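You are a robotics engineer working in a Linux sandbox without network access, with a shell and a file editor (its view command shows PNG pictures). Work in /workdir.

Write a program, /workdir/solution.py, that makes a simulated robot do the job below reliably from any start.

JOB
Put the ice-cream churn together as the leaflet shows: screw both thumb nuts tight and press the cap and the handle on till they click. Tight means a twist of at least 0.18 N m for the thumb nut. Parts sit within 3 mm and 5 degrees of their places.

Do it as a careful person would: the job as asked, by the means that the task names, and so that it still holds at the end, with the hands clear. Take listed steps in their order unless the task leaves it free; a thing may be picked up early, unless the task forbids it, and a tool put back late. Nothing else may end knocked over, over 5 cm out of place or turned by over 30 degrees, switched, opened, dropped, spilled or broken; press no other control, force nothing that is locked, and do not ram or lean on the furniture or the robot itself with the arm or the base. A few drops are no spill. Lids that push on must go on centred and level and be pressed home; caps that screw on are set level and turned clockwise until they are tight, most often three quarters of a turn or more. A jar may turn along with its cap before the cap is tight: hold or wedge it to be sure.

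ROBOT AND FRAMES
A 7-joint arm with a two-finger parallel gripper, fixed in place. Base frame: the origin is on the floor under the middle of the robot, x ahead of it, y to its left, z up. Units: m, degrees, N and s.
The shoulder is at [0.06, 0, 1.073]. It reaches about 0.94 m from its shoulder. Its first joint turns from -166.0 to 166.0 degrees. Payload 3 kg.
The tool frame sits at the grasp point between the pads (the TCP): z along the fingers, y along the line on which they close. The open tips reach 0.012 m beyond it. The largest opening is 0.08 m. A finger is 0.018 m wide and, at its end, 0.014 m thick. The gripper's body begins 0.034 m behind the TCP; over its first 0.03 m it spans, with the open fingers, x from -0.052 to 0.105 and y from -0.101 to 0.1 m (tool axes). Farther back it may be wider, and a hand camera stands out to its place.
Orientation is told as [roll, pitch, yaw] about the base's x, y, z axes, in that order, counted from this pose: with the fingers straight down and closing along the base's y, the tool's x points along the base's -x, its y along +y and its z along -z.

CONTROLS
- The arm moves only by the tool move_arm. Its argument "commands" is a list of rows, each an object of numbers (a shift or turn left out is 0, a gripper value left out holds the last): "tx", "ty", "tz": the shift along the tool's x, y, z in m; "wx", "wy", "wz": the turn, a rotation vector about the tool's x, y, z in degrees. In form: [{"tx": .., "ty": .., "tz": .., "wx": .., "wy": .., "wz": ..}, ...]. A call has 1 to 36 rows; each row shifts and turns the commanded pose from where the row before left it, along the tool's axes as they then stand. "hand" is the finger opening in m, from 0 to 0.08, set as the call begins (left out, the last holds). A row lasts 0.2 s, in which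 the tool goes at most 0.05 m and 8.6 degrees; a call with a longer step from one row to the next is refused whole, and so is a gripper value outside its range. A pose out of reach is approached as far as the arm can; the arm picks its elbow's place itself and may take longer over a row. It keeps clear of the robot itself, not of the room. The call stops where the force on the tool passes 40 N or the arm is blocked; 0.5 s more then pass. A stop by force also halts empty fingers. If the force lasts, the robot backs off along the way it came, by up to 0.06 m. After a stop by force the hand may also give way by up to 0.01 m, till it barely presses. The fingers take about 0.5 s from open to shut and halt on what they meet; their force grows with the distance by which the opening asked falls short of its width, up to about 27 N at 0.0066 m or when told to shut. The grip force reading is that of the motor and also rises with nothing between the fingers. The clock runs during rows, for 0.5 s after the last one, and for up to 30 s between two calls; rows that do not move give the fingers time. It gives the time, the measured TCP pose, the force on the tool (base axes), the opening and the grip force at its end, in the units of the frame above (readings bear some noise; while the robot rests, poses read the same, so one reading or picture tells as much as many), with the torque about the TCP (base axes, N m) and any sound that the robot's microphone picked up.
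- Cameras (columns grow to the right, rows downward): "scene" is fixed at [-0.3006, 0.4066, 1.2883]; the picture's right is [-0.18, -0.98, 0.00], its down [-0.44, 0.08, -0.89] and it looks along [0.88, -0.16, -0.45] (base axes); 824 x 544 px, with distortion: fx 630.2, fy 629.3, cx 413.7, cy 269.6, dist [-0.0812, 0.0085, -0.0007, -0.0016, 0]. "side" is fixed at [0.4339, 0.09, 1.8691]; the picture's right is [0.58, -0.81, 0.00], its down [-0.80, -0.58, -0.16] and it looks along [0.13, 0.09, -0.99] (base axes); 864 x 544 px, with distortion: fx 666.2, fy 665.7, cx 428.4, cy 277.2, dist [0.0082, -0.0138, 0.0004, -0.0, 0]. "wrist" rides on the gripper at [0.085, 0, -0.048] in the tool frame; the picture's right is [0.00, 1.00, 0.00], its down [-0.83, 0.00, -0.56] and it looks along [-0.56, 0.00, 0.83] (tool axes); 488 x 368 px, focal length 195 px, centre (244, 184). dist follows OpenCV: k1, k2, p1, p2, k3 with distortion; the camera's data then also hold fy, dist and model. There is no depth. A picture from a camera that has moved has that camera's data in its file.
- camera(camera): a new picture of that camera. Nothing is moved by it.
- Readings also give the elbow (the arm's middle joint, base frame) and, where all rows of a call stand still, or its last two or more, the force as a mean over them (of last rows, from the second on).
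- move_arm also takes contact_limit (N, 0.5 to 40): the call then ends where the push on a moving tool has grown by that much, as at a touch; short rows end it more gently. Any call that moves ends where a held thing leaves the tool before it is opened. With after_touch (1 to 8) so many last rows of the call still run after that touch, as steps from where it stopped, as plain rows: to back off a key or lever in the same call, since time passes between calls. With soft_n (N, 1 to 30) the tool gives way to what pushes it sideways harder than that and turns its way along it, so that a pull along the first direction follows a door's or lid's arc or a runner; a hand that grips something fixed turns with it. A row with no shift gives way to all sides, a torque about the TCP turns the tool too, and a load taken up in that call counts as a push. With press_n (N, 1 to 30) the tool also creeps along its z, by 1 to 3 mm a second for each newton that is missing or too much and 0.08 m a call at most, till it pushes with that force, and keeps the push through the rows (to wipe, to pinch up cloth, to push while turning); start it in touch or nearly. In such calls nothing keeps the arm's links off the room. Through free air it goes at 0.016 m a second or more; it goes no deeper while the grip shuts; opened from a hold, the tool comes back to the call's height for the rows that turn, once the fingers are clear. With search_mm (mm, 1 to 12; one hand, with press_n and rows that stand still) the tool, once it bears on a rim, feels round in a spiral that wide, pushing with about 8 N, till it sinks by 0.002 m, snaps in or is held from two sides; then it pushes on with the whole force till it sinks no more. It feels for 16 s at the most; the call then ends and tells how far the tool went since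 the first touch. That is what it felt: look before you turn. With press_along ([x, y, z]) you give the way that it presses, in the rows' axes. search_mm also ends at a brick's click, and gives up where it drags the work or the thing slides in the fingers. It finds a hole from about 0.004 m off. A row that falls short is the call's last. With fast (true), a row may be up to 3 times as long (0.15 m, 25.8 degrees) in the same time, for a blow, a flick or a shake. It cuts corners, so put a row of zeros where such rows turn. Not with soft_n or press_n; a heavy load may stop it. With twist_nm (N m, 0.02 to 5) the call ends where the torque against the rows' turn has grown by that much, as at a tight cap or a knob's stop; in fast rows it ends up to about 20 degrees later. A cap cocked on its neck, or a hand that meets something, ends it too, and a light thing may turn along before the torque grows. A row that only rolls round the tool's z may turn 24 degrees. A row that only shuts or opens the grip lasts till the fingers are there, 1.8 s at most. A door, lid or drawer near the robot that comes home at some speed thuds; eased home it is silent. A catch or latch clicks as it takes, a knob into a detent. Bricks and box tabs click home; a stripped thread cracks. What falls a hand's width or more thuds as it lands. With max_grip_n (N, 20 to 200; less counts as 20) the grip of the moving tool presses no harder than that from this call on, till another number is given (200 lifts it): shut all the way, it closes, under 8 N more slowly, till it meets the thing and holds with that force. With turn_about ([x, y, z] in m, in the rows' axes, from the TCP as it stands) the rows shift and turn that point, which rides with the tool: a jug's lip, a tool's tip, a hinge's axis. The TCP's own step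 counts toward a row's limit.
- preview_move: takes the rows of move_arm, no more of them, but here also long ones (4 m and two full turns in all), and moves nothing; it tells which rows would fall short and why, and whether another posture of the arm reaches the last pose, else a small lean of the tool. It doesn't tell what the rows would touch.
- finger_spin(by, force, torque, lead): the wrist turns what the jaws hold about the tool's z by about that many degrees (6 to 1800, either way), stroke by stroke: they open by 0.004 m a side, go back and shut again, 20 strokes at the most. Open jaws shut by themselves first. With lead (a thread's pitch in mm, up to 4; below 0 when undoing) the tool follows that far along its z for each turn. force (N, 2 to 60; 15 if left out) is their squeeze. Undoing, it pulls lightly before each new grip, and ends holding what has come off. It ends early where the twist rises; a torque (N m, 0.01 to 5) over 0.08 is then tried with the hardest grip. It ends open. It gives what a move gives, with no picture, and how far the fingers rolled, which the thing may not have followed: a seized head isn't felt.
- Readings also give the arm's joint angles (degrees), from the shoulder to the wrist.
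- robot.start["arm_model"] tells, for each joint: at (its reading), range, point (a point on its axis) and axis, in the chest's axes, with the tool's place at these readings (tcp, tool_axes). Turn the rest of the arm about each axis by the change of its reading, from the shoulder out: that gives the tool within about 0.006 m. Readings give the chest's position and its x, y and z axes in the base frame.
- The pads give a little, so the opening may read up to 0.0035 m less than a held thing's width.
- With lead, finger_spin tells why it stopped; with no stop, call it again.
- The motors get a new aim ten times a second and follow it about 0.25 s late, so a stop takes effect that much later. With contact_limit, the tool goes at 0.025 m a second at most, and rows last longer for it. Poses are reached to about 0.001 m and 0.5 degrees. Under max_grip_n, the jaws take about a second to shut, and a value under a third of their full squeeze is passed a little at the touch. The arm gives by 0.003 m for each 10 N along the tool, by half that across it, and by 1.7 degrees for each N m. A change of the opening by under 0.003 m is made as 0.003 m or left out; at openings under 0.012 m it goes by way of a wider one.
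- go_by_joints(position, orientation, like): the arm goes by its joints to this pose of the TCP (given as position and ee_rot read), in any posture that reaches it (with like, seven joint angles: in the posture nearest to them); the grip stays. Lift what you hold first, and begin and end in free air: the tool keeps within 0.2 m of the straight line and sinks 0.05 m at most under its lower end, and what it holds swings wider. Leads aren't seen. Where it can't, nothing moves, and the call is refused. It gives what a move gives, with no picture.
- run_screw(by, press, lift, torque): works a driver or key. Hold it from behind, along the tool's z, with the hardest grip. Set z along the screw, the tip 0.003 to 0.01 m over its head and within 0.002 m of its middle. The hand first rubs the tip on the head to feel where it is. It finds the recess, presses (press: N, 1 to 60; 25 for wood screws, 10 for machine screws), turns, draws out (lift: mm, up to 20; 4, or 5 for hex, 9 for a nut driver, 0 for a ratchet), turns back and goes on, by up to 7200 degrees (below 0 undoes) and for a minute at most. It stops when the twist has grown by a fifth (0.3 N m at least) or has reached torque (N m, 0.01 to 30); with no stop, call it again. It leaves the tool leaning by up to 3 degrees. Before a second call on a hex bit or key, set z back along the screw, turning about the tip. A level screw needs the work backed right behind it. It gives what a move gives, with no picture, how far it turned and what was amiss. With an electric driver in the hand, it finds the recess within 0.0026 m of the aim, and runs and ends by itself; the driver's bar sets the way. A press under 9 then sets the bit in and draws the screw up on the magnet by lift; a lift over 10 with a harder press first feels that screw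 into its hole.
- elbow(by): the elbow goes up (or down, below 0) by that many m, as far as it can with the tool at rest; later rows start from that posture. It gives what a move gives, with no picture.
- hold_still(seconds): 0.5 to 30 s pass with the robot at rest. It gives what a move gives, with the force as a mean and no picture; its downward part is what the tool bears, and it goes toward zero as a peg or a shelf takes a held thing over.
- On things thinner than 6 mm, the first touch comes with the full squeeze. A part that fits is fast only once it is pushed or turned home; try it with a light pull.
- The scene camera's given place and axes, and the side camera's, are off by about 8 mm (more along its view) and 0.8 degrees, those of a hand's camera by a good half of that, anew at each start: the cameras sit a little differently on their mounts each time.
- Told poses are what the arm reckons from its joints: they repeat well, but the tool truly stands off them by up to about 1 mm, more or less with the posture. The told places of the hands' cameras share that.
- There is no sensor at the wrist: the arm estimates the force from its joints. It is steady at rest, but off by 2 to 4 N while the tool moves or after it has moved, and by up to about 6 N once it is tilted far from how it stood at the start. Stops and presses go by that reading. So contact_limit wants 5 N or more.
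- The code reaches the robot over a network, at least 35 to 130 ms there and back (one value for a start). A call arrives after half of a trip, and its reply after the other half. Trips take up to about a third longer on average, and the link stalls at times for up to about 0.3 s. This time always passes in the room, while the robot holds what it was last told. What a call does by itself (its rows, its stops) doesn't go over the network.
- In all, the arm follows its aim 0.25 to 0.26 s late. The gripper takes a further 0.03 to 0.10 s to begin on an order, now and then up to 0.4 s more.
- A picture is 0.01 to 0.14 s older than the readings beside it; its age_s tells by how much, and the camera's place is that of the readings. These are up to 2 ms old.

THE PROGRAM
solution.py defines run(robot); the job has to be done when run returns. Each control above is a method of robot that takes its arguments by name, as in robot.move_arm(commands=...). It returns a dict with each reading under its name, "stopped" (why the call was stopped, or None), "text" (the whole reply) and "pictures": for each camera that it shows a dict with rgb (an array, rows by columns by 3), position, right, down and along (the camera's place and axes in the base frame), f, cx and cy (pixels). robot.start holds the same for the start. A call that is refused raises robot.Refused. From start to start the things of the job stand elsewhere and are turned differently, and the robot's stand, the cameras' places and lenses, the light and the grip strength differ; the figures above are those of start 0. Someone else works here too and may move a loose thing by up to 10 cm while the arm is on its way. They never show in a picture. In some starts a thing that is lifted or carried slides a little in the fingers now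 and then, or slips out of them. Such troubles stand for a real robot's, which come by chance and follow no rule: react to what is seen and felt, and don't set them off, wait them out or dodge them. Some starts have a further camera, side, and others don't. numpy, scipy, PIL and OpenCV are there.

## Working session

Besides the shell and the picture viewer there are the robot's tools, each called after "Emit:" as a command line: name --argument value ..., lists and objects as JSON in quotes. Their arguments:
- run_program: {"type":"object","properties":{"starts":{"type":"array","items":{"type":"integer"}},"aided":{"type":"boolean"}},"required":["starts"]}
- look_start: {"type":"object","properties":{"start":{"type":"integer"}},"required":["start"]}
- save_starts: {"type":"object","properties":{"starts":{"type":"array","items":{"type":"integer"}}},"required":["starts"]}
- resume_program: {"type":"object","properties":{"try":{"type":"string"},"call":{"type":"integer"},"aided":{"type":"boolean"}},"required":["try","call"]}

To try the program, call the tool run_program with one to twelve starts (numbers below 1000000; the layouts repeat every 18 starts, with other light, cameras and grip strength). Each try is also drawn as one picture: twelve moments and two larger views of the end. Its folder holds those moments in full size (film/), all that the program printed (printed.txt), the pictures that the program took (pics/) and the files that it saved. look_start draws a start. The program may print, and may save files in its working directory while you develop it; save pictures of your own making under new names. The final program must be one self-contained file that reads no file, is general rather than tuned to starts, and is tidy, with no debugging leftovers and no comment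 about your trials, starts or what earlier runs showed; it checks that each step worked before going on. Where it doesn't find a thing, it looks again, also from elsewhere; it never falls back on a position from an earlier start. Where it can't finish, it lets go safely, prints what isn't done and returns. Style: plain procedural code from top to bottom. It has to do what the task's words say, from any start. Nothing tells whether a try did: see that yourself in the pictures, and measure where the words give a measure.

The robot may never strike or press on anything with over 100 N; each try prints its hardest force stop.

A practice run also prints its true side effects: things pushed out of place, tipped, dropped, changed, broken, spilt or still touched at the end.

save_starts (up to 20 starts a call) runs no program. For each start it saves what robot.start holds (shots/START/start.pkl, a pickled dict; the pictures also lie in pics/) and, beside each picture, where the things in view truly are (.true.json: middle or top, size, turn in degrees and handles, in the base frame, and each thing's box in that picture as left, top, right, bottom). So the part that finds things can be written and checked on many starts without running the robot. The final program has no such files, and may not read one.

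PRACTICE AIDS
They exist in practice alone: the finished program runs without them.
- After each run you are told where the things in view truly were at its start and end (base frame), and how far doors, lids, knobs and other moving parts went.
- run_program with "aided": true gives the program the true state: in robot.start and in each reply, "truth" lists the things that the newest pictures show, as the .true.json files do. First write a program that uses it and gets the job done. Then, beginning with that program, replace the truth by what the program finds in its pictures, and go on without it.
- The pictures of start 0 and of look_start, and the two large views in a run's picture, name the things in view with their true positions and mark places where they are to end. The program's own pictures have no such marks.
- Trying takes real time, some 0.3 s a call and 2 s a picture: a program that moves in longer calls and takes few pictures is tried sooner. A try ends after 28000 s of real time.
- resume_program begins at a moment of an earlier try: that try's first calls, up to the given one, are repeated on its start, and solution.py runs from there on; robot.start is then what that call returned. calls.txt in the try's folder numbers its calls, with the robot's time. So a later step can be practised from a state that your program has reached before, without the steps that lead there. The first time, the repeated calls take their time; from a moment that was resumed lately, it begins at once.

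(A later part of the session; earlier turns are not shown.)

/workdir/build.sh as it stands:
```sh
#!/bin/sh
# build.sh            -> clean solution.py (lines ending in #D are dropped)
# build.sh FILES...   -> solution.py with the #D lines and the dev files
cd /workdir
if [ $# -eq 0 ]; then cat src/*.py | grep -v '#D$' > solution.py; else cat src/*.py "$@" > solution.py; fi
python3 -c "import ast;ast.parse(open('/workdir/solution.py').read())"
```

```bash
cd /workdir; cat src/j_steps.py; cat dev/drop.py dev/dbg.py
```

```text
# ---------------------------------------------------------------- moving a part

def still_held():
    return NOW["width"] > 1.5 * MM


def follow_grip(name, view):
    """See whether the held part has slid down or swung between the pads, and note how it sits."""
    if not still_held():
        raise Trouble("it slipped out of the fingers")
    kind, tool, grip = kind_of(name), view["tool"], HELD[name]
    axis, others = tool[:3, 1], neighbours(name, tool @ grip)
    down = unit(np.cross(axis, np.cross(axis, UP)))
    arm = tool[:3, :3] @ apply(grip, SHAPES[kind]["middle"])
    sight, small = unit(tool[:3, 3] + arm - view["T"][:3, 3]), kind in SMALL
    freedom, swings = np.array([[*down, 0, 0, 0]]), (0,)
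    end_on = small and abs(sight @ (tool @ grip)[:3, 2]) > 0.9
    if abs(np.cross(arm, down) @ axis) > 8 * MM and not end_on:
        freedom, swings = np.vstack([freedom, [*np.cross(axis, arm), *axis]]), (0, 8, -8, 16, -16)
    slides, options = np.arange(0, min(SHAPES[kind]["high"][2] / 2, 0.016), 3 * MM), []
    for slide, swung in product(slides, swings):
        guess = shifted(tool @ pose(about(Y, swung)) @ grip, slide * down)
        T, score = fit(kind, guess, [view], (3, 2, 1.5), freedom, others, down)
        change = inv(tool) @ T @ inv(grip)
        slid, swung = tool[:3, :3] @ change[:3, 3] @ down, angle(change[:3, 2], UP)
        slipped = slid > 1.3 * MM or swung > 2.5
        options.append((score - 5 * abs(slid) - 0.006 * swung - 0.02 * slipped, score, slipped, T))
    _, score, slipped, T = max(options, key=lambda option: option[0])
    change = inv(tool) @ T @ inv(grip)  #D
    log("  in hand %.2f slid %.1f swung %.1f" % (score, tool[:3, :3] @ change[:3, 3] @ down * 1000, np.degrees(rotvec_of(change[:3, :3])[1])), "w%.1f" % (NOW["width"] * 1000), "believed", versus(name, tool @ grip))  #D
    if score < (0.17 if kind == "handle" else 0.21 if small else 0.12):
        raise Trouble("it is not seen in the fingers")
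    slipped = slipped and not (small and sight @ down > 0.94)
    if slipped:
        HELD[name] = inv(tool) @ T
        log("  SLIPPED")  #D
    return slipped


def refit_grip(name, view):
    """Find how a part sits in the hand after the shutting fingers have turned it."""
    T = view["tool"] @ HELD[name]
    fits = [fit(kind_of(name), T @ pose(p=shift * MM * X), [view], (10, 6, 4, 2.5, 1.5))
            for shift in (-12, -6, 0, 6, 12)]
    HELD[name] = inv(view["tool"]) @ max(fits, key=lambda f: f[1])[0]
    log("  refit", [round(f[1], 2) for f in fits], versus(name, view["tool"] @ HELD[name]))  #D


def pick(robot, name, plan):
    """Take the part as planned and lift it."""
    kind, take, lying = kind_of(name), plan["take"], WORLD[name]
    set_hand(robot, plan["opening"])
    travel(robot, back(take, APPROACH))
    T, score = fit(kind, lying, [snap(robot)], (2.5, 1.5), SLIDING, neighbours(name, lying))
    log("  before", score, T[:3, 3] - WORLD[name][:3, 3])  #D
    if score < 0.2 or norm((T - lying)[:3, 3]) > 2 * MM:
        raise Trouble("it is no longer where it was")
    go(robot, back(take, 0.03), 0.005, contact_limit=8)
    go(robot, take, 0.002, contact_limit=8)
    set_hand(robot, 0.0)
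    miss = (inv(take) @ NOW["tool"])[:3, 3]
    log("  shut", miss, state())  #D
    taken = still_held() and abs(NOW["width"] - plan["width"]) < 3 * MM
    if taken and in_churn(name):
        taken = move(robot, shifted(NOW["tool"], 6 * MM * UP), MM, contact_limit=10)
    if not taken:
        set_hand(robot, plan["opening"])
        raise Trouble("it could not be taken")
    MISSED.pop(name, None)
    HELD[name], WORLD[name] = shifted(plan["grip"], -miss * [1, 0, 1]), take @ plan["grip"]
    go(robot, shifted(take, 0.015 * UP), 0.003)
    go(robot, shifted(take, plan["lift"] * UP), 0.008)
    view = snap(robot)
    if kind in SKEWS and angle(lying[:3, 1], WORLD[name][:3, 1]) > 5:
        refit_grip(name, view)
    follow_grip(name, view)


def lower(robot, name, goal, slack):
    """Feed the held part down until it bears; where it catches, try a little to each side."""
    rings = [(0, 1), (0.8, 5), (1.6, 8)] + [(2.4, 12)] * (name == "dasher")
    nudges = [pose(p=p) for radius, count in rings for p in circle(radius * MM, 0, count)]
    if name == "crank":
        nudges[1:1] = [pose(about(UP, twist)) for twist in (5, -5, 10, -10)]

    def height():
        return (NOW["tool"] @ HELD[name] - goal)[2, 3]

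    for count, nudge in enumerate(nudges):
        if count:
            free = height() + 3 * MM
            go(robot, shifted(NOW["tool"], 3 * MM * UP))
            go(robot, shifted(goal @ nudge @ inv(HELD[name]), free * UP))
        move(robot, shifted(goal @ nudge @ inv(HELD[name]), -7 * MM * UP), MM, contact_limit=6)
        log("  lowered", count, (NOW["tool"] @ HELD[name] - goal)[:3, 3], state())  #D
        if height() > slack or not still_held():
            follow_grip(name, snap(robot))
        if height() < -6 * MM:
            raise Trouble("nothing was felt under it")
        if height() < slack:
            return
    if name not in ("can", "dasher") or height() > 0.02:
        raise Trouble("it did not go home")


def press(robot, name):
    """Push down ever harder, until the part clicks."""
    start = NOW["tool"]
    down = (-start[2, :3]).tolist()
    for force in (10, 15, 20, 25, 30):
        note(robot.move_arm(commands=[{}] * 10, press_n=force, press_along=down))
        log("  pressed", force, NOW["tool"][:3, 3] - start[:3, 3], state())  #D
        if any("snap" in sound or "click" in sound for sound in HEARD):
            FAST.add(name)
            HEARD.clear()
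            break
        if (start - NOW["tool"])[2, 3] > 0.015:
            break


def release(robot, name, opening):
    WORLD[name] = NOW["tool"] @ HELD.pop(name)
    set_hand(robot, opening)
    go(robot, back(NOW["tool"], 0.015), 0.003)
    go(robot, back(NOW["tool"], APPROACH - 0.015), 0.01)


def deliver(robot, name, goal, rise, opening):
    """Carry the held part over its goal, lower it and let it go."""
    over = shifted(goal, rise * UP)
    into_churn = goal[2, 3] > ROOM["table"] + 0.012 and norm((goal - WORLD["tub"])[:2, 3]) < 0.11
    travel(robot, over @ inv(HELD[name]))
    for _ in range(3):
        go(robot, over @ inv(HELD[name]))
        view = snap(robot)
        if not follow_grip(name, view):
            break
    if into_churn:
        T, score = fit_tub([view], (3, 2, 1.5))
        log("  hover tub", score, T[:3, 3] - WORLD["tub"][:3, 3], versus("tub", WORLD["tub"]))  #D
        if 0 < score < 0.15 or norm((T - WORLD["tub"])[:3, 3]) > 2 * MM:
            raise Trouble("the tub is no longer where it was")
    lower(robot, name, goal, (SEATS[name][4] if into_churn else 6 if name == "dasher" else 20) * MM)
    if into_churn and name == "cap":
        press(robot, name)
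    release(robot, name, opening)


def carry(robot, name, plan):
    """Move the part as planned; one that can't be left at its goal is set down in the open."""
    try:
        pick(robot, name, plan)
        deliver(robot, name, plan["goal"], plan["rise"], plan["release"])
    except Trouble as trouble:
        log("  carry:", trouble, state())  #D
        if name not in HELD:
            FAILED_TAKES.append(plan["take"])
        elif still_held():
            off = (NOW["tool"] @ HELD[name] - plan["goal"])[:3, 3]
            if norm(off[:2]) < 0.01 and off[2] < plan["rise"]:
                go(robot, shifted(NOW["tool"], (plan["rise"] - off[2]) * UP), 0.003)
            returning = WORLD[name], plan["lift"], plan["opening"]
            deliver(robot, name, *(plan_setting_down(name) or returning))
        raise


def let_go(robot):
    """Set down what the hand still holds, and draw back; a part that fell is to be sought anew."""
    for name in list(HELD):
        if still_held():
            floor = shifted(NOW["tool"], (ROOM["table"] - NOW["tool"][2, 3]) * UP)
            move(robot, floor, 2 * MM, contact_limit=6)
            set_hand(robot, min(NOW["width"] + 0.012, 0.08))
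            WORLD[name] = NOW["tool"] @ HELD.pop(name)
        elif norm((NOW["tool"] @ HELD.pop(name) - seat_of(name))[:2, 3]) < 0.012:
            WORLD[name] = seat_of(name)
        else:
            del WORLD[name]
    move(robot, back(NOW["tool"], 0.03), 0.005, contact_limit=8)


# ---------------------------------------------------------------- the assembly

# name: (the part it is centred on, x and z of its place on the tub, the height it is lowered from,
#        the height under which it has entered), mm
SEATS = {
    "can": ("tub", 0, 14, 110, 4),
    "dasher": ("can", 0, 18, 120, 8),
    "lid": ("can", 0, 118.5, 95, 4.5),
    "bridge": ("tub", 0, 151.9, 62, 8),
    "nut 1": ("tub", 98, 164, 20, 3),
    "nut 2": ("tub", -98, 164, 20, 3),
    "bush": ("bridge", 0, 153.8, 60, 4),
    "crank": ("bush", 0, 175.3, 38, 7),
    "cap": ("bush", 0, 194.5, 20, 4.5),
    "handle": ("crank", 61, 185, 30, 8),
}
THREAD = 7 * MM
FAST = set()
MOVED_AWAY = []


def top_of(name):
    return apply(WORLD[name], SHAPES[kind_of(name)]["high"] * UP)


def askew(name):
    """By how many degrees the part is turned from the line of the bridge."""
    return wrap(heading(WORLD[name][:3, 0]) - heading(WORLD["tub"][:3, 0]), 180)


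def seat_of(name):
    """The pose that the part is to end in."""
    base, x, z = SEATS[name][:3]
    if name == "handle":
        return WORLD[base] @ pose(p=[PIN_X, 0, 10 * MM])
    R = about(UP, askew("dasher") if name == "crank" else 0)
    T = WORLD["tub"] @ pose(R, [x * MM, 0, z * MM])
    return shifted(T, (top_of(base) - top_of("tub")) * [1, 1, 0])


def height_over_seat(name):
    """How far the part stands over its place; infinite if it is beside it, tilted or turned."""
    kind, T, seat = kind_of(name), WORLD[name], seat_of(name)
    off = T[:3, 3] - seat[:3, 3]
    if kind != "crank":
        off = middle_of(name) - apply(seat, SHAPES[kind]["middle"])
    yaw = wrap(heading(T[:3, 0]) - heading(seat[:3, 0]), 180 if kind == "bridge" else 360)
    log("  off seat", name, off, angle(T[:3, 2], seat[:3, 2]), float(yaw))  #D
    turned = abs(yaw) > {"dasher": 3, "bridge": 3, "crank": 25}.get(kind, 360)
    tilted = angle(T[:3, 2], seat[:3, 2]) > (3 if SHAPES[kind]["size"] > 0.1 else 6)
    return np.inf if norm(off[:2]) > 3 * MM or tilted or turned else off[2]


def loose_near(name):
    """The parts still to be fitted that lie close to the named one, nearest first."""
    gaps = {other: norm(cloud_of(other) - middle_of(name), axis=1).min()
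            for other in SEATS if other != name and other not in FITTED}
    return [other for other in sorted(gaps, key=gaps.get) if gaps[other] < 0.15]


def hemmed_in(name):
    """Whether only its loose neighbours keep the part from being taken."""
    away = {other: WORLD.pop(other) for other in loose_near(name)}
    plan = plan_restanding(name, 0.04) if away else None
    WORLD.update(away)
    return plan is not None


def set_aside(robot, name):
    """Move the nearest neighbour of the part that can be taken; tells whether there was one."""
    for other in loose_near(name):
        if other != "dasher" and (other, name) not in MOVED_AWAY:
            MOVED_AWAY.append((other, name))
            measure(robot, other)
            plan = plan_restanding(other, 0.04)
            if plan:
                log("plan", other, "aside", desc(plan["take"]), "->", desc(plan["goal"]))  #D
                carry(robot, other, plan)
                return True
    return False


def drag(robot, name):
    """Drag the part under a fingertip to a better spot; tells whether there was a way to."""
    plan = None if in_churn(name) else plan_drag(name)
    if not plan:
        return False
    opening, start, end = plan
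    log("plan", name, "drag", opening, desc(start), "->", desc(end))  #D
    set_hand(robot, opening)
    travel(robot, back(start, APPROACH))
    go(robot, start, 0.002, contact_limit=8)
    move(robot, shifted(start, -9 * MM * UP), MM, contact_limit=5)
    log("  touched", (NOW["tool"] - start)[:3, 3], state())  #D
    level = NOW["tool"][2, 3]
    for tool in between(start, end)[1:]:
        move(robot, shifted(NOW["tool"], (tool - NOW["tool"])[:3, 3] * [1, 1, 0]), 0.004,
             press_n=5, press_along=(-start[2, :3]).tolist())
        if NOW["tool"][2, 3] < level - 6 * MM:
            break
    log("  dragged", (NOW["tool"] - start)[:3, 3], state())  #D
    WORLD[name] = shifted(WORLD[name], (NOW["tool"] - start)[:3, 3] * [1, 1, 0])
    go(robot, back(NOW["tool"], APPROACH), 0.005)
    return True


def guide(robot, opening, start, end):
    """Grip a thing at start and move it on its support toward end; gives the pose reached."""
    set_hand(robot, opening)
    travel(robot, back(start, APPROACH))
    go(robot, start, 0.002, contact_limit=8)
    set_hand(robot, 0.0)
    move(robot, end, 0.002, 2, contact_limit=20)
    log("  guided", (NOW["tool"] - start)[:3, 3], state())  #D
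    reached = NOW["tool"]
    set_hand(robot, opening)
    go(robot, back(NOW["tool"], APPROACH), 0.005)
    return reached


def slide_churn(robot, name):
    """Slide the churn away from a part that lies by it; tells whether that was done."""
    if MOVED_AWAY.count(("tub", name)) > 1 or not plan_slide(name):
        return False
    MOVED_AWAY.append(("tub", name))
    measure(robot, "bridge")
    plan = plan_slide(name)
    if plan:
        log("plan", name, "slide", plan[0], desc(plan[1]), "->", desc(plan[2]))  #D
        move_churn(shifted(WORLD["tub"], (guide(robot, *plan) - plan[1])[:3, 3] * [1, 1, 0]))
    return bool(plan)


def make_room(robot, name):
    """Get a part that can't be taken free of its neighbours, or within reach."""
    remedies = (set_aside, slide_churn, drag) if hemmed_in(name) else (slide_churn, drag, set_aside)
    for remedy in remedies:
        if remedy(robot, name):
            return
    raise Trouble("it can't be taken where it lies")


def fetch(robot, name):
    """Bring the part to its place, or first stand it where a grip for that can be had."""
    kind, seat, rise = kind_of(name), seat_of(name), SEATS[name][3] * MM
    if kind == "nut":
        seat = shifted(seat, THREAD * UP)
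    lift = max(seat[2, 3] + rise - WORLD[name][2, 3], 0.02) if in_churn(name) else 0.04
    spins = range(0, 360, 30) if SHAPES[kind]["round"] else (0, 180) if kind == "bridge" else (0,)
    options = grip_options(name, GRIPS[kind], STEEPEST[kind])
    plan = plan_move(name, options, lift, [[spun(seat, spin) for spin in spins]], rise)
    if not plan:
        log("restanding")  #D
        DEAD_ENDS.setdefault(name, []).append(WORLD[name])
        plan = plan_restanding(name, lift)
    if not plan:
        return make_room(robot, name)
    log("plan", name, round(float(plan["cost"]), 1), desc(plan["take"]), "->", desc(plan["goal"] @ inv(plan["grip"])), plan["grip"][:3, 3], "goal tilt %.0f" % angle(plan["goal"][:3, 2], UP))  #D
    FAST.discard(name)
    HEARD.clear()
    carry(robot, name, plan)


def screw_down(robot, name):
    """Turn the nut until it is tight; one that was tight too early is first undone a little."""
    tool = upright_hand(top_of(name) - MM * UP, 0.042, name)
    lowest = seat_of(name)[2, 3] + 14.5 * MM
    set_hand(robot, 0.042)
    travel(robot, back(tool, 0.03))
    go(robot, tool, 0.002, contact_limit=8)
    if name in FAST:
        FAST.discard(name)
        note(robot.finger_spin(by=-360, force=60, lead=-1.25))
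    for _ in range(6):
        reply = note(robot.finger_spin(by=720, force=60, torque=0.3, lead=1.25))
        log("  spun", reply["fingers rolled"], NOW["tool"][:3, 3] - seat_of(name)[:3, 3], state()[:90])  #D
        if "torque asked for" in (reply["stopped"] or ""):
            FAST.add(name)
            break
        if NOW["tool"][2, 3] < lowest:
            go(robot, shifted(NOW["tool"], (lowest + MM - NOW["tool"][2, 3]) * UP))
    WORLD[name] = seat_of(name)
    go(robot, back(NOW["tool"], 0.04), 0.008)


def press_home(robot, name):
    """Push on the part with the shut fingertips until it clicks."""
    tool = upright_hand(top_of(name) + 0.014 * UP, 0.0, name)
    set_hand(robot, 0.0)
    travel(robot, back(tool, 0.02))
    go(robot, tool, 0.004, contact_limit=8)
    press(robot, name)
    go(robot, back(tool, 0.03), 0.005)


def turn_crank(robot):
    """Take the crank by its hub and turn it back into the line of the bridge."""
    hub = apply(WORLD["crank"], 15 * MM * UP)
    sides = heading(WORLD["crank"][:3, 0]), heading(-WORLD["crank"][:3, 0])
    tool = upright_hand(hub, 0.04, "crank", sides)
    change = guide(robot, 0.04, tool, tool @ pose(about(UP, askew("crank")))) @ inv(tool)
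    for name in {"crank", "handle"} & set(FITTED):
        WORLD[name] = change @ WORLD[name]


def straighten_crank(robot):
    """Check that the crank lies along the bridge, else turn it back; tells whether it does."""
    for _ in range(4):
        try:
            set_hand(robot, 0.08)
            measure(robot, "crank")
            log("  crank askew", float(askew("crank")))  #D
            if abs(askew("crank")) < 2.5:
                return True
            turn_crank(robot)
        except (Trouble, robot.Refused) as trouble:
            print("crank: %s; trying again" % trouble)
            let_go(robot)
    return False


def install(robot, name):
    """Look at the part and do what is still missing, until it sits fast at its place."""
    fasten = {"nut": screw_down, "cap": press_home, "handle": press_home}.get(kind_of(name))
    troubles = 0
    for attempt in range(14):
        try:
            set_hand(robot, 0.08)
            for lost in set(SEATS) - set(WORLD) - {name}:
                measure(robot, lost)
            if troubles > 1 and name in WORLD:
                for other in loose_near(name):
                    measure(robot, other)
            measure(robot, name)
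            if attempt and not in_churn(name):
                measure(robot, SEATS[name][0])
            height = height_over_seat(name)
            if height < 2 * MM and (name in FAST or not fasten):
                return
            if fasten and height < THREAD + 3 * MM:
                fasten(robot, name)
            else:
                fetch(robot, name)
            troubles = 0
        except (Trouble, ValueError, robot.Refused) as trouble:
            print("%s: %s; trying again" % (name, trouble))
            log("TROUBLE", state())  #D
            troubles += 1
            let_go(robot)
            if troubles == 7:
                break
    raise Trouble("the %s could not be fitted" % name)


def assemble(robot):
    for name in SEATS:
        if name in FITTED: continue  #D
        install(robot, name)
        FITTED.append(name)
        if name == "cap":
            straighten_crank(robot)
        save(name)  #D
    if not straighten_crank(robot):
        raise Trouble("the crank is out of line with the bridge")


def run(robot):
    learn_arm(robot.start)
    try:
        survey(robot)
        save("survey")  #D
        assemble(robot)
        print("The churn is put together.")
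    except Exception as trouble:
        let_go(robot)
        missing = [name for name in SEATS if name not in FITTED] or ["setting the crank in line"]
        print("Stopped: %s. Not done: %s." % (trouble, ", ".join(missing)))
        traceback.print_exc(file=_LOG)  #D
    move(robot, shifted(NOW["tool"], 0.05 * UP), 0.01, contact_limit=8)
# dev harness: let parts fall on purpose, once each, at a random phase of the carry
import random
DROP={}
def plan_drops(robot):
    seed=int(abs(robot.start['pictures']['scene']['position'][0])*1e6); R=random.Random(seed)
    for n in SEATS:
        if R.random()<DROP_P.get(kind_of(n),0): DROP[n]=R.choice(['lift','travel','travel','travel','hover']),R.uniform(.1,.9)
    print('drops',DROP)
def fall(robot,name):
    log('FORCED DROP',name,DROP.pop(name),desc(NOW['tool']@HELD[name]))
    set_hand(robot,NOW['width']+.006); note(robot.hold_still(seconds=.5)); set_hand(robot,0.)
_by_joints=by_joints; _follow=follow_grip; _install=install; _assemble=assemble
def by_joints(robot,T,joints):
    for n in HELD:
        if DROP.get(n,'-')[0]=='travel':
            q=NOW['joints']+DROP[n][1]*(joints-NOW['joints']); _by_joints(robot,forward(q)[0],q); fall(robot,n)
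    return _by_joints(robot,T,joints)
def follow_grip(name,view):
    ph=DROP.get(name,'-')[0]
    if ph=='lift' or ph=='hover' and norm((NOW['tool']@HELD[name]-seat_of(name))[:2,3])<.01: fall(ROBOT[0],name)
    return _follow(name,view)
ROBOT=[]
def assemble(robot):
    ROBOT.append(robot); plan_drops(robot); _assemble(robot)
DROP_P=dict(can=.4,dasher=.5,lid=.5,bridge=.5,nut=.3,bush=.5,crank=.5,cap=.5,handle=.5)

# ---- dev helpers
import pickle, os, time, traceback
np.set_printoptions(precision=2,suppress=True,linewidth=170)
NAMES={'churn tub':'tub','churn can':'can','churn dasher':'dasher','can lid':'lid','churn bridge':'bridge','white bush':'bush','red crank':'crank','thumb nut':'nut','shaft cap':'cap','crank handle':'handle','crank board':'wide board','dasher board':'narrow board','leaflet':'leaflet'}
_LOG=open('log.txt','w'); _print=print
def print(*a,**k): _print(*a,file=_LOG,flush=True)
PICS=[]; TRUTH={}; T00=time.process_time(); CALLS=[0]
def snap(robot):
    note(robot.hold_still(seconds=0.5))
    r=robot.camera(camera="wrist"); p=r["pictures"]["wrist"]
    PICS.append(dict(pic=p,tool=NOW['tool'].copy(),width=NOW['width'],truth=r.get('truth'),world={k:v.copy() for k,v in WORLD.items()},held=dict(HELD),mount=MOUNT['error'].copy()))
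    seen={}
    for t in r.get('truth') or []: seen.setdefault(NAMES.get(t['name']),[]).append(t)
    for k,ts in seen.items():
        old=TRUTH.get(k,[])
        if k=='nut' and len(ts)==1 and old:
            far=[o for o in old if norm(np.subtract(o['centre'],ts[0]['centre']))>0.02]; ts=ts+far[-1:]
        elif k and k!='nut' and old and k not in HELD and ts[0]['centre'][2]>old[0]['centre'][2]-0.015 and norm(np.subtract(old[0]['centre'],ts[0]['centre']))>0.004: print('      truth: %s moved'%k,old[0]['centre'],'->',ts[0]['centre'])
        TRUTH[k]=ts
    return make_view(p, NOW["tool"], NOW["width"])
def desc(T): return '%s t%.1f h%.0f y%.1f'%((T[:3,3]*1000).round(1),angle(T[:3,2],UP),heading(T[:3,2]),heading(T[:3,0]))
def versus(name,T):
    k=kind_of(name); m=apply(T,SHAPES[k]['middle'])
    if k not in TRUTH: return ''
    t=min(TRUTH[k],key=lambda t:norm(m-t['centre']))
    return '| err %s true t%s y%s'%(((m-t['centre'])*1000).round(1),t['tilt'],t['yaw'])
def log(tag,*a,name=None,T=None):
    out=[]
    for x in a:
        if isinstance(x,np.ndarray) and x.shape==(4,4): out.append(desc(x))
        elif isinstance(x,np.ndarray): out.append(str((x*1000).round(1)))
        elif isinstance(x,float): out.append('%.2f'%x)
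        else: out.append(str(x))
    if name:
        T=WORLD.get(name) if T is None else T
        if T is not None: out+=[desc(T),versus(name,T)]
    print('[%.0f c%.0f p%d]'%(NOW['reply']['time'],time.process_time()-T00,len(PICS)-1),tag,name or '',*out,flush=True)
def save(tag):
    pickle.dump(dict(WORLD=WORLD,HELD=HELD,ROOM=ROOM,MOUNT=MOUNT,ARM=ARM,FITTED=FITTED,FAST=FAST,NOW={k:v for k,v in NOW.items() if k!='reply'}),open('state_%s.pkl'%tag.replace(' ',''),'wb'))
    print('saved',tag,'t=',NOW['reply']['time'])
def restore(robot,path):
    for k,v in pickle.load(open(path,'rb')).items():
        if k=='FITTED': FITTED[:]=v
        else: globals()[k].update(v)
    note(robot.hold_still(seconds=0.5))
def state():
    r=NOW['reply']; extra=[l for l in r['text'].split('\n') if not l.startswith(('time','position','ee_rot','wrist_force','torque','gripper_','joint angles','elbow','chest','truth','joints allow','stopped in','mean f'))]
    return 'F%s w%.1f %s %s'%(r['wrist_force'],r['gripper_width']*1000,(r['stopped'] or '')[:70],extra or '')
_run=globals().get('run')
def run(robot):
    try: (globals().get('xrun') or _run)(robot)
    except Exception: print(traceback.format_exc()); _print(traceback.format_exc()[-300:])
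    finally:
        pickle.dump(PICS,open('pics.pkl','wb')); save('end')
```

```bash
cd /workdir; cp solution.py dev/release_050_candidate.py; cp -r src dev/src_050
sed -e "s/R.choice(\['lift','travel','travel','travel','hover'\]),R.uniform(.1,.9)/'travel',R.uniform(.35,.9)/" -e "s/^DROP_P=.*/DROP_P=dict(nut=.5,bush=.6,crank=.5,cap=.6,handle=.6)/" dev/drop.py > dev/drop2.py; tail -3 dev/drop2.py; grep -n travel dev/drop2.py; ./build.sh dev/dbg.py dev/drop2.py
```

```text
def assemble(robot):
    ROBOT.append(robot); plan_drops(robot); _assemble(robot)
DROP_P=dict(nut=.5,bush=.6,crank=.5,cap=.6,handle=.6)
7:        if R.random()<DROP_P.get(kind_of(n),0): DROP[n]='travel',R.uniform(.35,.9)
15:        if DROP.get(n,'-')[0]=='travel':
```

Emit:
run_program --starts '[200,201,202,203,204,205]' --aided true

```text
start 200: the program ran to its end; ended at 1909 s after 940 calls; force stops 0; side effects: none; picture: runs/050_start200/film.png
truly, at the start (base frame, m): churn tub middle [0.558, 0.469, 0.829], turned -48.0 degrees; churn can middle [0.316, 0.39, 0.796], turned -143.0 degrees; churn dasher middle [0.337, 0.667, 0.843], turned -52.0 degrees; can lid middle [0.155, 0.609, 0.761], turned -8.0 degrees; churn bridge middle [0.774, 0.266, 0.756], turned -47.0 degrees; white bush middle [0.774, 0.17, 0.76], turned -47.0 degrees; red crank middle [0.655, 0.093, 0.765], turned -87.0 degrees; thumb nut middle [0.501, 0.228, 0.748], turned 28.0 degrees; thumb nut middle [0.55, 0.187, 0.758], turned -77.0 degrees; shaft cap middle [0.667, 0.282, 0.758], turned 61.0 degrees; crank handle middle [0.602, 0.161, 0.762], turned -119.0 degrees; crank board middle [0.705, 0.2, 0.75], turned -47.0 degrees
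truly, at the end (base frame, m): churn tub middle [0.506, 0.487, 0.829], turned -47.0 degrees; churn can middle [0.506, 0.488, 0.81], turned -105.0 degrees; churn dasher middle [0.506, 0.488, 0.851], turned -47.0 degrees; can lid middle [0.507, 0.488, 0.872], turned -61.0 degrees; churn bridge middle [0.507, 0.488, 0.898], turned -47.0 degrees; white bush middle [0.507, 0.488, 0.905], turned -19.0 degrees; red crank middle [0.527, 0.465, 0.929], turned -47.0 degrees; thumb nut middle [0.573, 0.415, 0.912], turned 8.0 degrees; thumb nut middle [0.44, 0.559, 0.912], turned -57.0 degrees; shaft cap middle [0.507, 0.487, 0.943], turned 65.0 degrees; crank handle middle [0.549, 0.442, 0.944], turned 77.0 degrees; leaflet middle [0.748, 0.667, 0.873], turned -30.0 degrees; dasher board middle [0.305, 0.585, 0.752], turned -52.0 degrees

start 201: the program ran to its end; ended at 2768 s after 1302 calls; force stops 0; side effects: none; picture: runs/050_start201/film.png
truly, at the start (base frame, m): churn tub middle [0.607, 0.279, 0.829], turned -50.0 degrees; churn can middle [0.506, 0.15, 0.796], turned -133.0 degrees; churn dasher middle [0.394, 0.556, 0.843], turned -39.0 degrees; can lid middle [0.526, 0.541, 0.762], turned -33.0 degrees; churn bridge middle [0.793, 0.206, 0.756], turned -122.0 degrees; white bush middle [0.849, 0.035, 0.76], turned -45.0 degrees; red crank middle [0.82, 0.101, 0.765], turned 4.0 degrees; thumb nut middle [0.929, 0.153, 0.748], turned -167.0 degrees; thumb nut middle [0.83, -0.066, 0.753], turned 51.0 degrees; shaft cap middle [0.773, -0.098, 0.758], turned 55.0 degrees; crank handle middle [0.874, 0.173, 0.757], turned 13.0 degrees
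truly, at the end (base frame, m): churn tub middle [0.564, 0.368, 0.829], turned -51.0 degrees; churn can middle [0.563, 0.368, 0.81], turned -76.0 degrees; churn dasher middle [0.563, 0.367, 0.851], turned -49.0 degrees; can lid middle [0.563, 0.368, 0.872], turned -155.0 degrees; churn bridge middle [0.564, 0.367, 0.898], turned -51.0 degrees; white bush middle [0.563, 0.367, 0.905], turned -8.0 degrees; red crank middle [0.583, 0.343, 0.929], turned -49.0 degrees; thumb nut middle [0.625, 0.292, 0.912], turned 51.0 degrees; thumb nut middle [0.502, 0.444, 0.912], turned -53.0 degrees; shaft cap middle [0.563, 0.366, 0.943], turned 150.0 degrees; crank handle middle [0.604, 0.319, 0.944], turned 90.0 degrees; dasher board middle [0.382, 0.47, 0.752], turned -39.0 degrees; leaflet middle [0.849, 0.515, 0.873], turned -36.0 degrees

start 202: the program ran to its end; ended at 1842 s after 963 calls; force stops 0; side effects: none; picture: runs/050_start202/film.png
truly, at the start (base frame, m): churn tub middle [0.478, 0.341, 0.829], turned -51.0 degrees; churn can middle [0.215, 0.418, 0.806], turned 109.0 degrees; churn dasher middle [0.224, 0.587, 0.843], turned -40.0 degrees; can lid middle [0.043, 0.519, 0.761], turned 49.0 degrees; churn bridge middle [0.689, 0.192, 0.756], turned -60.0 degrees; white bush middle [0.672, 0.071, 0.76], turned -45.0 degrees; red crank middle [0.272, 0.274, 0.755], turned 135.0 degrees; thumb nut middle [0.462, 0.144, 0.75], turned 83.0 degrees; thumb nut middle [0.4, 0.051, 0.748], turned -72.0 degrees; shaft cap middle [0.516, -0.069, 0.75], turned -55.0 degrees; crank handle middle [0.47, 0.007, 0.752], turned -169.0 degrees; dasher board middle [0.21, 0.501, 0.752], turned -40.0 degrees
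truly, at the end (base frame, m): churn tub middle [0.451, 0.42, 0.829], turned -50.0 degrees; churn can middle [0.451, 0.42, 0.81], turned 5.0 degrees; churn dasher middle [0.451, 0.42, 0.851], turned -50.0 degrees; can lid middle [0.451, 0.42, 0.872], turned 125.0 degrees; churn bridge middle [0.451, 0.422, 0.898], turned -50.0 degrees; white bush middle [0.672, 0.071, 0.76], turned -45.0 degrees; red crank middle [0.272, 0.274, 0.755], turned 135.0 degrees; thumb nut middle [0.513, 0.345, 0.912], turned 82.0 degrees; thumb nut middle [0.432, 0.361, 0.78], turned -18.0 degrees; shaft cap middle [0.516, -0.069, 0.75], turned -55.0 degrees; crank handle middle [0.47, 0.007, 0.752], turned -169.0 degrees; dasher board middle [0.21, 0.501, 0.752], turned -40.0 degrees

start 203: the program ran to its end; ended at 3189 s after 1671 calls; force stops 0; side effects: none; picture: runs/050_start203/film.png
truly, at the start (base frame, m): churn tub middle [0.541, 0.334, 0.829], turned -46.0 degrees; churn can middle [0.308, 0.402, 0.806], turned -42.0 degrees; churn dasher middle [0.289, 0.591, 0.843], turned -38.0 degrees; can lid middle [0.143, 0.501, 0.763], turned -122.0 degrees; churn bridge middle [0.739, 0.166, 0.756], turned -45.0 degrees; white bush middle [0.742, 0.071, 0.76], turned -45.0 degrees; red crank middle [0.631, -0.003, 0.765], turned 139.0 degrees; thumb nut middle [0.724, -0.033, 0.75], turned -56.0 degrees; thumb nut middle [0.607, 0.09, 0.758], turned 138.0 degrees; shaft cap middle [0.491, 0.066, 0.748], turned 165.0 degrees; crank handle middle [0.827, 0.149, 0.756], turned 17.0 degrees; dasher board middle [0.278, 0.504, 0.752], turned -38.0 degrees
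truly, at the end (base frame, m): churn tub middle [0.454, 0.349, 0.829], turned -47.0 degrees; churn can middle [0.453, 0.35, 0.81], turned -36.0 degrees; churn dasher middle [0.453, 0.35, 0.851], turned -45.0 degrees; can lid middle [0.454, 0.35, 0.872], turned -119.0 degrees; churn bridge middle [0.454, 0.35, 0.898], turned 133.0 degrees; white bush middle [0.453, 0.35, 0.904], turned -42.0 degrees; red crank middle [0.474, 0.329, 0.929], turned -45.0 degrees; thumb nut middle [0.386, 0.42, 0.912], turned 156.0 degrees; thumb nut middle [0.521, 0.278, 0.912], turned 126.0 degrees; shaft cap middle [0.454, 0.35, 0.943], turned -144.0 degrees; crank handle middle [0.497, 0.306, 0.945], turned 77.0 degrees; dasher board middle [0.278, 0.504, 0.752], turned -38.0 degrees; leaflet middle [0.744, 0.562, 0.873], turned -38.0 degrees; crank board middle [0.672, 0.099, 0.75], turned -45.0 degrees

start 204: the program ran to its end; ended at 2767 s after 1349 calls; force stops 0; side effects: none; picture: runs/050_start204/film.png
truly, at the start (base frame, m): churn tub middle [0.551, 0.487, 0.829], turned -40.0 degrees; churn can middle [0.369, 0.372, 0.796], turned 169.0 degrees; churn dasher middle [0.315, 0.723, 0.843], turned -49.0 degrees; can lid middle [0.189, 0.579, 0.764], turned -141.0 degrees; churn bridge middle [0.841, 0.192, 0.746], turned -141.0 degrees; white bush middle [0.742, 0.212, 0.76], turned -45.0 degrees; red crank middle [0.466, 0.278, 0.755], turned -35.0 degrees; thumb nut middle [0.676, 0.14, 0.758], turned 167.0 degrees; thumb nut middle [0.585, 0.272, 0.758], turned 57.0 degrees; shaft cap middle [0.621, 0.153, 0.758], turned 26.0 degrees; crank handle middle [0.642, 0.106, 0.762], turned 80.0 degrees; crank board middle [0.672,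 0.24, 0.75], turned -45.0 degrees
truly, at the end (base frame, m): churn tub middle [0.476, 0.529, 0.829], turned -40.0 degrees; churn can middle [0.475, 0.53, 0.81], turned -143.0 degrees; churn dasher middle [0.475, 0.53, 0.851], turned -39.0 degrees; can lid middle [0.476, 0.529, 0.872], turned 170.0 degrees; churn bridge middle [0.477, 0.529, 0.898], turned 140.0 degrees; white bush middle [0.476, 0.529, 0.904], turned -19.0 degrees; red crank middle [0.499, 0.51, 0.929], turned -39.0 degrees; thumb nut middle [0.551, 0.466, 0.912], turned 169.0 degrees; thumb nut middle [0.401, 0.592, 0.912], turned 64.0 degrees; shaft cap middle [0.476, 0.529, 0.943], turned -11.0 degrees; crank handle middle [0.524, 0.49, 0.944], turned -52.0 degrees; leaflet middle [0.715, 0.692, 0.873], turned -56.0 degrees; dasher board middle [0.287, 0.64, 0.752], turned -49.0 degrees; crank board middle [0.672, 0.24, 0.75], turned -45.0 degrees

start 205: the program ran to its end; ended at 2904 s after 1446 calls; force stops 0; side effects: none; picture: runs/050_start205/film.png
truly, at the start (base frame, m): churn tub middle [0.562, 0.396, 0.829], turned -54.0 degrees; churn can middle [0.465, 0.214, 0.796], turned 94.0 degrees; churn dasher middle [0.345, 0.633, 0.843], turned -48.0 degrees; can lid middle [0.261, 0.423, 0.764], turned -113.0 degrees; churn bridge middle [0.846, 0.244, 0.753], turned 21.0 degrees; white bush middle [0.778, 0.106, 0.76], turned -45.0 degrees; red crank middle [0.585, 0.141, 0.765], turned 46.0 degrees; thumb nut middle [0.686, 0.266, 0.758], turned -165.0 degrees; thumb nut middle [0.766, 0.309, 0.748], turned -67.0 degrees; shaft cap middle [0.764, -0.002, 0.748], turned 79.0 degrees; crank handle middle [0.694, 0.029, 0.762], turned 27.0 degrees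; dasher board middle [0.319, 0.55, 0.752], turned -48.0 degrees
truly, at the end (base frame, m): churn tub middle [0.546, 0.481, 0.829], turned -55.0 degrees; churn can middle [0.545, 0.482, 0.81], turned 163.0 degrees; churn dasher middle [0.546, 0.482, 0.851], turned -55.0 degrees; can lid middle [0.546, 0.482, 0.872], turned -164.0 degrees; churn bridge middle [0.546, 0.482, 0.898], turned 125.0 degrees; white bush middle [0.546, 0.481, 0.905], turned -31.0 degrees; red crank middle [0.563, 0.456, 0.929], turned -55.0 degrees; thumb nut middle [0.489, 0.562, 0.912], turned 180.0 degrees; thumb nut middle [0.602, 0.401, 0.912], turned -79.0 degrees; shaft cap middle [0.547, 0.481, 0.943], turned 97.0 degrees; crank handle middle [0.582, 0.43, 0.944], turned 53.0 degrees; leaflet middle [0.767, 0.607, 0.873], turned -31.0 degrees; dasher board middle [0.319, 0.55, 0.752], turned -48.0 degrees
```

```bash
cd /workdir; for s in 200 201 202 203 204 205; do echo "=== $s"; grep -E "drops|FORCED|plan .* (slide|drag|aside)|guided|dragged|trying again|Stopped|put together|truth: tub|saved" runs/050_start$s/log.txt | cut -c1-190; done
```

```text
=== 200
saved survey t= 59.7
drops {'nut 1': ('travel', 0.751747496866338), 'handle': ('travel', 0.7567154667597386)}
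can: it slipped out of the fingers; trying again
saved can t= 165.8
saved dasher t= 253.2
saved lid t= 349.1
saved bridge t= 430.6
[472 c198 p57] FORCED DROP  nut 1 ('travel', 0.751747496866338) [610.3 359.6 955.3] t0.4 h-135 y-168.6
nut 1: it slipped out of the fingers; trying again
[663 c283 p85] plan  nut 1 slide 0.05 [581.4 443.4 901.5] t179.8 h34 y132.2 -> [525.  463.9 901.5] t179.8 h34 y132.2
[685 c283 p85]   guided  [-53.1  18.9   0.2] F[5.6, -2.6, 0.4] w37.9  
      truth: tub moved [0.558, 0.469, 0.829] -> [0.507, 0.488, 0.829]
saved nut 1 t= 974.2
saved nut 2 t= 1232.0
saved bush t= 1305.5
saved crank t= 1393.0
saved cap t= 1481.4
[1520 c329 p147] FORCED DROP  handle ('travel', 0.7567154667597386) [565.7 369.7 937.7] t29.2 h38 y111.0
handle: it slipped out of the fingers; trying again
saved handle t= 1890.7
The churn is put together.
saved end t= 1909.1
=== 201
saved survey t= 64.7
drops {'nut 2': ('travel', 0.49283531159375704), 'bush': ('travel', 0.4443268924622247), 'crank': ('travel', 0.3592378504001534), 'cap': ('travel', 0.7165608686224916)}
saved can t= 188.4
saved dasher t= 284.0
saved lid t= 400.0
saved bridge t= 479.4
[525 c220 p57] plan  handle aside [862.1 168.5 766. ] t172.7 h24 y-156.5 -> [388.4 421.4 750.1] t0.0 h0 y90.0
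[636 c235 p69] plan  crank aside [851.3 103.7 775.4] t179.7 h-159 y-175.7 -> [203.8 489.4 740.3] t0.0 h0 y90.0
[663 c237 p71] FORCED DROP  crank ('travel', 0.3592378504001534) [653.5 362.2 878.2] t0.4 h21 y34.9
nut 1: it slipped out of the fingers; trying again
saved nut 1 t= 1112.3
[1152 c327 p110] FORCED DROP  nut 2 ('travel', 0.49283531159375704) [717.3 202.1 930.3] t39.6 h-37 y103.9
nut 2: it slipped out of the fingers; trying again
[1348 c411 p138] plan  nut 2 slide 0.05 [584.1 304.4 902. ] t179.7 h55 y129.5 -> [495.5 320.  902. ] t179.7 h55 y129.5
[1377 c411 p138]   guided  [-86.9  13.8   0.1] F[7.4, -1.9, -1.2] w38.0  
      truth: tub moved [0.606, 0.277, 0.829] -> [0.52, 0.29, 0.829]
saved nut 2 t= 1679.6
[1724 c428 p158] FORCED DROP  bush ('travel', 0.4443268924622247) [750.1 192.6 911.6] t0.2 h-103 y-39.7
bush: it slipped out of the fingers; trying again
saved bush t= 1949.7
saved crank t= 2024.7
[2067 c490 p203] FORCED DROP  cap ('travel', 0.7165608686224916) [626.4 217.8 953.8] t0.3 h-142 y109.1
cap: it slipped out of the fingers; trying again
cap: it can't be taken where it lies; trying again
cap: it can't be taken where it lies; trying again
cap: it can't be taken where it lies; trying again
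[2408 c1007 p240] plan  cap slide 0.05 [496.8 318.1 905.4] t179.4 h33 y129.6 -> [541.8 396.  905.4] t179.4 h33 y129.6
[2432 c1008 p240]   guided  [44.4 77.  -0.3] F[-2.8, -4.1, -0.8] w37.6  
      truth: tub moved [0.519, 0.291, 0.829] -> [0.564, 0.367, 0.829]
saved cap t= 2562.7
saved handle t= 2742.8
The churn is put together.
saved end t= 2767.7
=== 202
saved survey t= 62.3
drops {'nut 1': ('travel', 0.7089006941226842), 'nut 2': ('travel', 0.7504280185105069), 'crank': ('travel', 0.5516713097248371), 'handle': ('travel', 0.531910599829799)}
can: it slipped out of the fingers; trying again
saved can t= 154.7
saved dasher t= 247.3
saved lid t= 352.1
saved bridge t= 432.4
[474 c198 p57] FORCED DROP  nut 1 ('travel', 0.7089006941226842) [523.1 225.8 953.3] t5.1 h131 y129.4
nut 1: it slipped out of the fingers; trying again
[658 c264 p85] plan  nut 1 slide 0.05 [501.8 313.5 901.8] t179.6 h-135 y129.2 -> [471.  398.1 901.8] t179.6 h-135 y129.2
[683 c264 p85]   guided  [-29.7  82.8  -0. ] F[1.7, -6.0, 0.1] w38.0  
      truth: tub moved [0.478, 0.341, 0.829] -> [0.45, 0.422, 0.829]
saved nut 1 t= 981.5
nut 2: a pose is out of reach; trying again
[1072 c283 p112] FORCED DROP  nut 2 ('travel', 0.7504280185105069) [429.8 349.2 938.8] t1.3 h132 y84.5
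nut 2: it slipped out of the fingers; trying again
nut 2: the nut 2 was not found; trying again
nut 2: the nut 2 was not found; trying again
nut 2: the nut 2 was not found; trying again
nut 2: the nut 2 was not found; trying again
nut 2: the nut 2 was not found; trying again
Stopped: the nut 2 could not be fitted. Not done: nut 2, bush, crank, cap, handle.
    ROBOT.append(robot); plan_drops(robot); _assemble(robot)
saved end t= 1842.1
=== 203
saved survey t= 67.1
drops {'nut 1': ('travel', 0.4448537057638836), 'nut 2': ('travel', 0.6071470048460461), 'bush': ('travel', 0.661534803511296), 'crank': ('travel', 0.44397633646506857), 'handle': ('travel',
saved can t= 195.6
saved dasher t= 289.4
saved lid t= 391.7
bridge: it slipped out of the fingers; trying again
saved bridge t= 666.8
[707 c254 p85] FORCED DROP  nut 1 ('travel', 0.4448537057638836) [620.9 166.7 889.1] t0.4 h105 y161.5
nut 1: it slipped out of the fingers; trying again
saved nut 1 t= 1108.5
[1146 c297 p124] FORCED DROP  nut 2 ('travel', 0.6071470048460461) [623.9 276.  965.3] t6.6 h-12 y-8.3
nut 2: it slipped out of the fingers; trying again
[1319 c348 p152] plan  nut 2 slide 0.05 [565.  309.2 902.3] t179.8 h-20 y-46.3 -> [476.4 324.8 902.3] t179.8 h-20 y-46.3
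[1347 c348 p152]   guided  [-86.8  14.4  -0.6] F[5.2, -4.7, 0.0] w37.8  
      truth: tub moved [0.541, 0.334, 0.829] -> [0.454, 0.349, 0.829]
nut 2: the arm was stopped on its way; trying again
nut 2: the hand was stopped: stopped in row 15: the force on the tool changed by as much as was asked; the commanded pose now lies on the row's line, as far along as the tool got; trying aga
saved nut 2 t= 2051.2
[2089 c437 p225] FORCED DROP  bush ('travel', 0.661534803511296) [576.  292.4 941.3] t0.4 h165 y119.9
bush: it slipped out of the fingers; trying again
saved bush t= 2321.1
crank: it slipped out of the fingers; trying again
[2500 c521 p284] FORCED DROP  crank ('travel', 0.44397633646506857) [613.5 173.1 905.2] t0.2 h127 y-143.2
crank: it slipped out of the fingers; trying again
saved crank t= 2809.3
saved cap t= 2898.5
[2963 c599 p345] FORCED DROP  handle ('travel', 0.49156674760366936) [788.2 157.8 811.9] t111.1 h-90 y-96.7
handle: it slipped out of the fingers; trying again
saved handle t= 3170.0
The churn is put together.
saved end t= 3189.2
=== 204
saved survey t= 63.5
drops {'nut 2': ('travel', 0.6162009630754237), 'crank': ('travel', 0.6201253068922999), 'cap': ('travel', 0.8372102894884612), 'handle': ('travel', 0.6046772570112764)}
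saved can t= 184.7
saved dasher t= 281.9
saved lid t= 382.9
bridge: the tub is no longer where it was; trying again
saved bridge t= 556.8
nut 1: the hand was stopped: stopped in row 15: the force on the tool changed by as much as was asked; the commanded pose now lies on the row's line, as far along as the tool got; trying aga
saved nut 1 t= 863.1
[902 c219 p85] FORCED DROP  nut 2 ('travel', 0.6162009630754237) [541.6 449.7 953.5] t0.3 h-4 y-139.3
nut 2: it slipped out of the fingers; trying again
saved nut 2 t= 1283.9
saved bush t= 1364.4
[1406 c270 p130] FORCED DROP  crank ('travel', 0.6201253068922999) [530.7 422.6 960.9] t0.1 h-83 y-38.4
crank: it slipped out of the fingers; trying again
crank: it could not be taken; trying again
saved crank t= 1689.2
[1726 c350 p161] FORCED DROP  cap ('travel', 0.8372102894884612) [584.5 440.  990.1] t0.2 h139 y75.9
cap: it slipped out of the fingers; trying again
cap: it can't be taken where it lies; trying again
cap: it can't be taken where it lies; trying again
cap: it can't be taken where it lies; trying again
saved cap t= 2070.6
[2111 c957 p209] FORCED DROP  handle ('travel', 0.6046772570112764) [703.2 291.7 846.5] t35.6 h154 y-50.0
handle: it slipped out of the fingers; trying again
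[2349 c1065 p240] plan  handle slide 0.05 [524.6 509.8 902.4] t174.9 h-40 y-39.6 -> [446.7 554.8 902.4] t174.9 h-40 y-39.6
[2375 c1065 p240]   guided  [-75.7  42.6  -1.2] F[4.2, -3.7, 0.0] w37.8  
      truth: tub moved [0.552, 0.487, 0.829] -> [0.476, 0.529, 0.829]
[2426 c1088 p246] plan  handle drag 0 [563.4 394.  783.3] t170.0 h135 y-45.0 -> [532.6 309.4 783.3] t170.0 h135 y-45.0
[2456 c1088 p246]   dragged  [-18.3 -50.6 -10.4] F[-1.2, 1.0, 2.3] w0.0  
[2550 c1123 p255] plan  handle drag 0 [571.6 364.9 781.9] t180.0 h0 y-90.0 -> [513.8 296.  781.9] t180.0 h0 y-90.0
[2579 c1124 p255]   dragged  [-28.1 -34.  -11.6] F[-0.9, 0.8, 0.3] w0.0  
saved handle t= 2742.3
The churn is put together.
saved end t= 2767.2
=== 205
saved survey t= 62.1
drops {'nut 1': ('travel', 0.5692114092523797), 'nut 2': ('travel', 0.6828106241922305), 'bush': ('travel', 0.5380387619823611), 'cap': ('travel', 0.8174697264928116), 'handle': ('travel', 0
saved can t= 180.0
saved dasher t= 273.1
saved lid t= 390.7
saved bridge t= 463.6
[506 c207 p56] FORCED DROP  nut 1 ('travel', 0.5692114092523797) [690.9 323.7 931.3] t0.9 h78 y65.1
nut 1: it slipped out of the fingers; trying again
saved nut 1 t= 900.2
[950 c246 p95] FORCED DROP  nut 2 ('travel', 0.6828106241922305) [570.4 419.3 983. ] t0.4 h59 y148.6
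nut 2: it slipped out of the fingers; trying again
saved nut 2 t= 1343.1
[1382 c296 p125] FORCED DROP  bush ('travel', 0.5380387619823611) [682.2 285.4 923.5] t0.2 h-68 y-67.9
bush: it slipped out of the fingers; trying again
bush: it could not be taken; trying again
[1743 c499 p166] plan  bush slide 0.05 [539.  425.1 901.8] t179.7 h-159 y-54.1 -> [454.4 455.9 901.8] t179.7 h-159 y-54.1
[1772 c499 p166]   guided  [-81.7  28.9  -0.5] F[5.5, 0.0, -2.9] w37.8  
      truth: tub moved [0.561, 0.396, 0.829] -> [0.478, 0.424, 0.829]
saved bush t= 1974.2
saved crank t= 2054.3
[2094 c537 p201] FORCED DROP  cap ('travel', 0.8174697264928116) [556.9 375.1 961.5] t0.2 h87 y176.8
cap: it slipped out of the fingers; trying again
cap: it can't be taken where it lies; trying again
cap: it can't be taken where it lies; trying again
saved cap t= 2476.0
[2518 c908 p255] FORCED DROP  handle ('travel', 0.7243705369810644) [579.1 295.4 941.9] t33.3 h5 y83.5
handle: it slipped out of the fingers; trying again
[2631 c948 p268] plan  handle slide 0.05 [457.  453.7 902.1] t175.0 h-55 y-54.3 -> [525.9 511.5 902.1] t175.0 h-55 y-54.3
[2654 c948 p268]   guided  [67.7 57.7 -0.3] F[-7.0, -4.6, 0.1] w37.8  
      truth: tub moved [0.478, 0.425, 0.829] -> [0.546, 0.481, 0.829]
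[2697 c959 p274] plan  handle drag 0 [499.2 316.3 781.2] t180.0 h0 y-135.0 -> [557.  247.4 781.2] t180.0 h0 y-135.0
[2725 c959 p274]   dragged  [ 22.1 -27.9 -11. ] F[-1.5, 0.6, -2.9] w0.0  
saved handle t= 2880.8
The churn is put together.
saved end t= 2904.3
```

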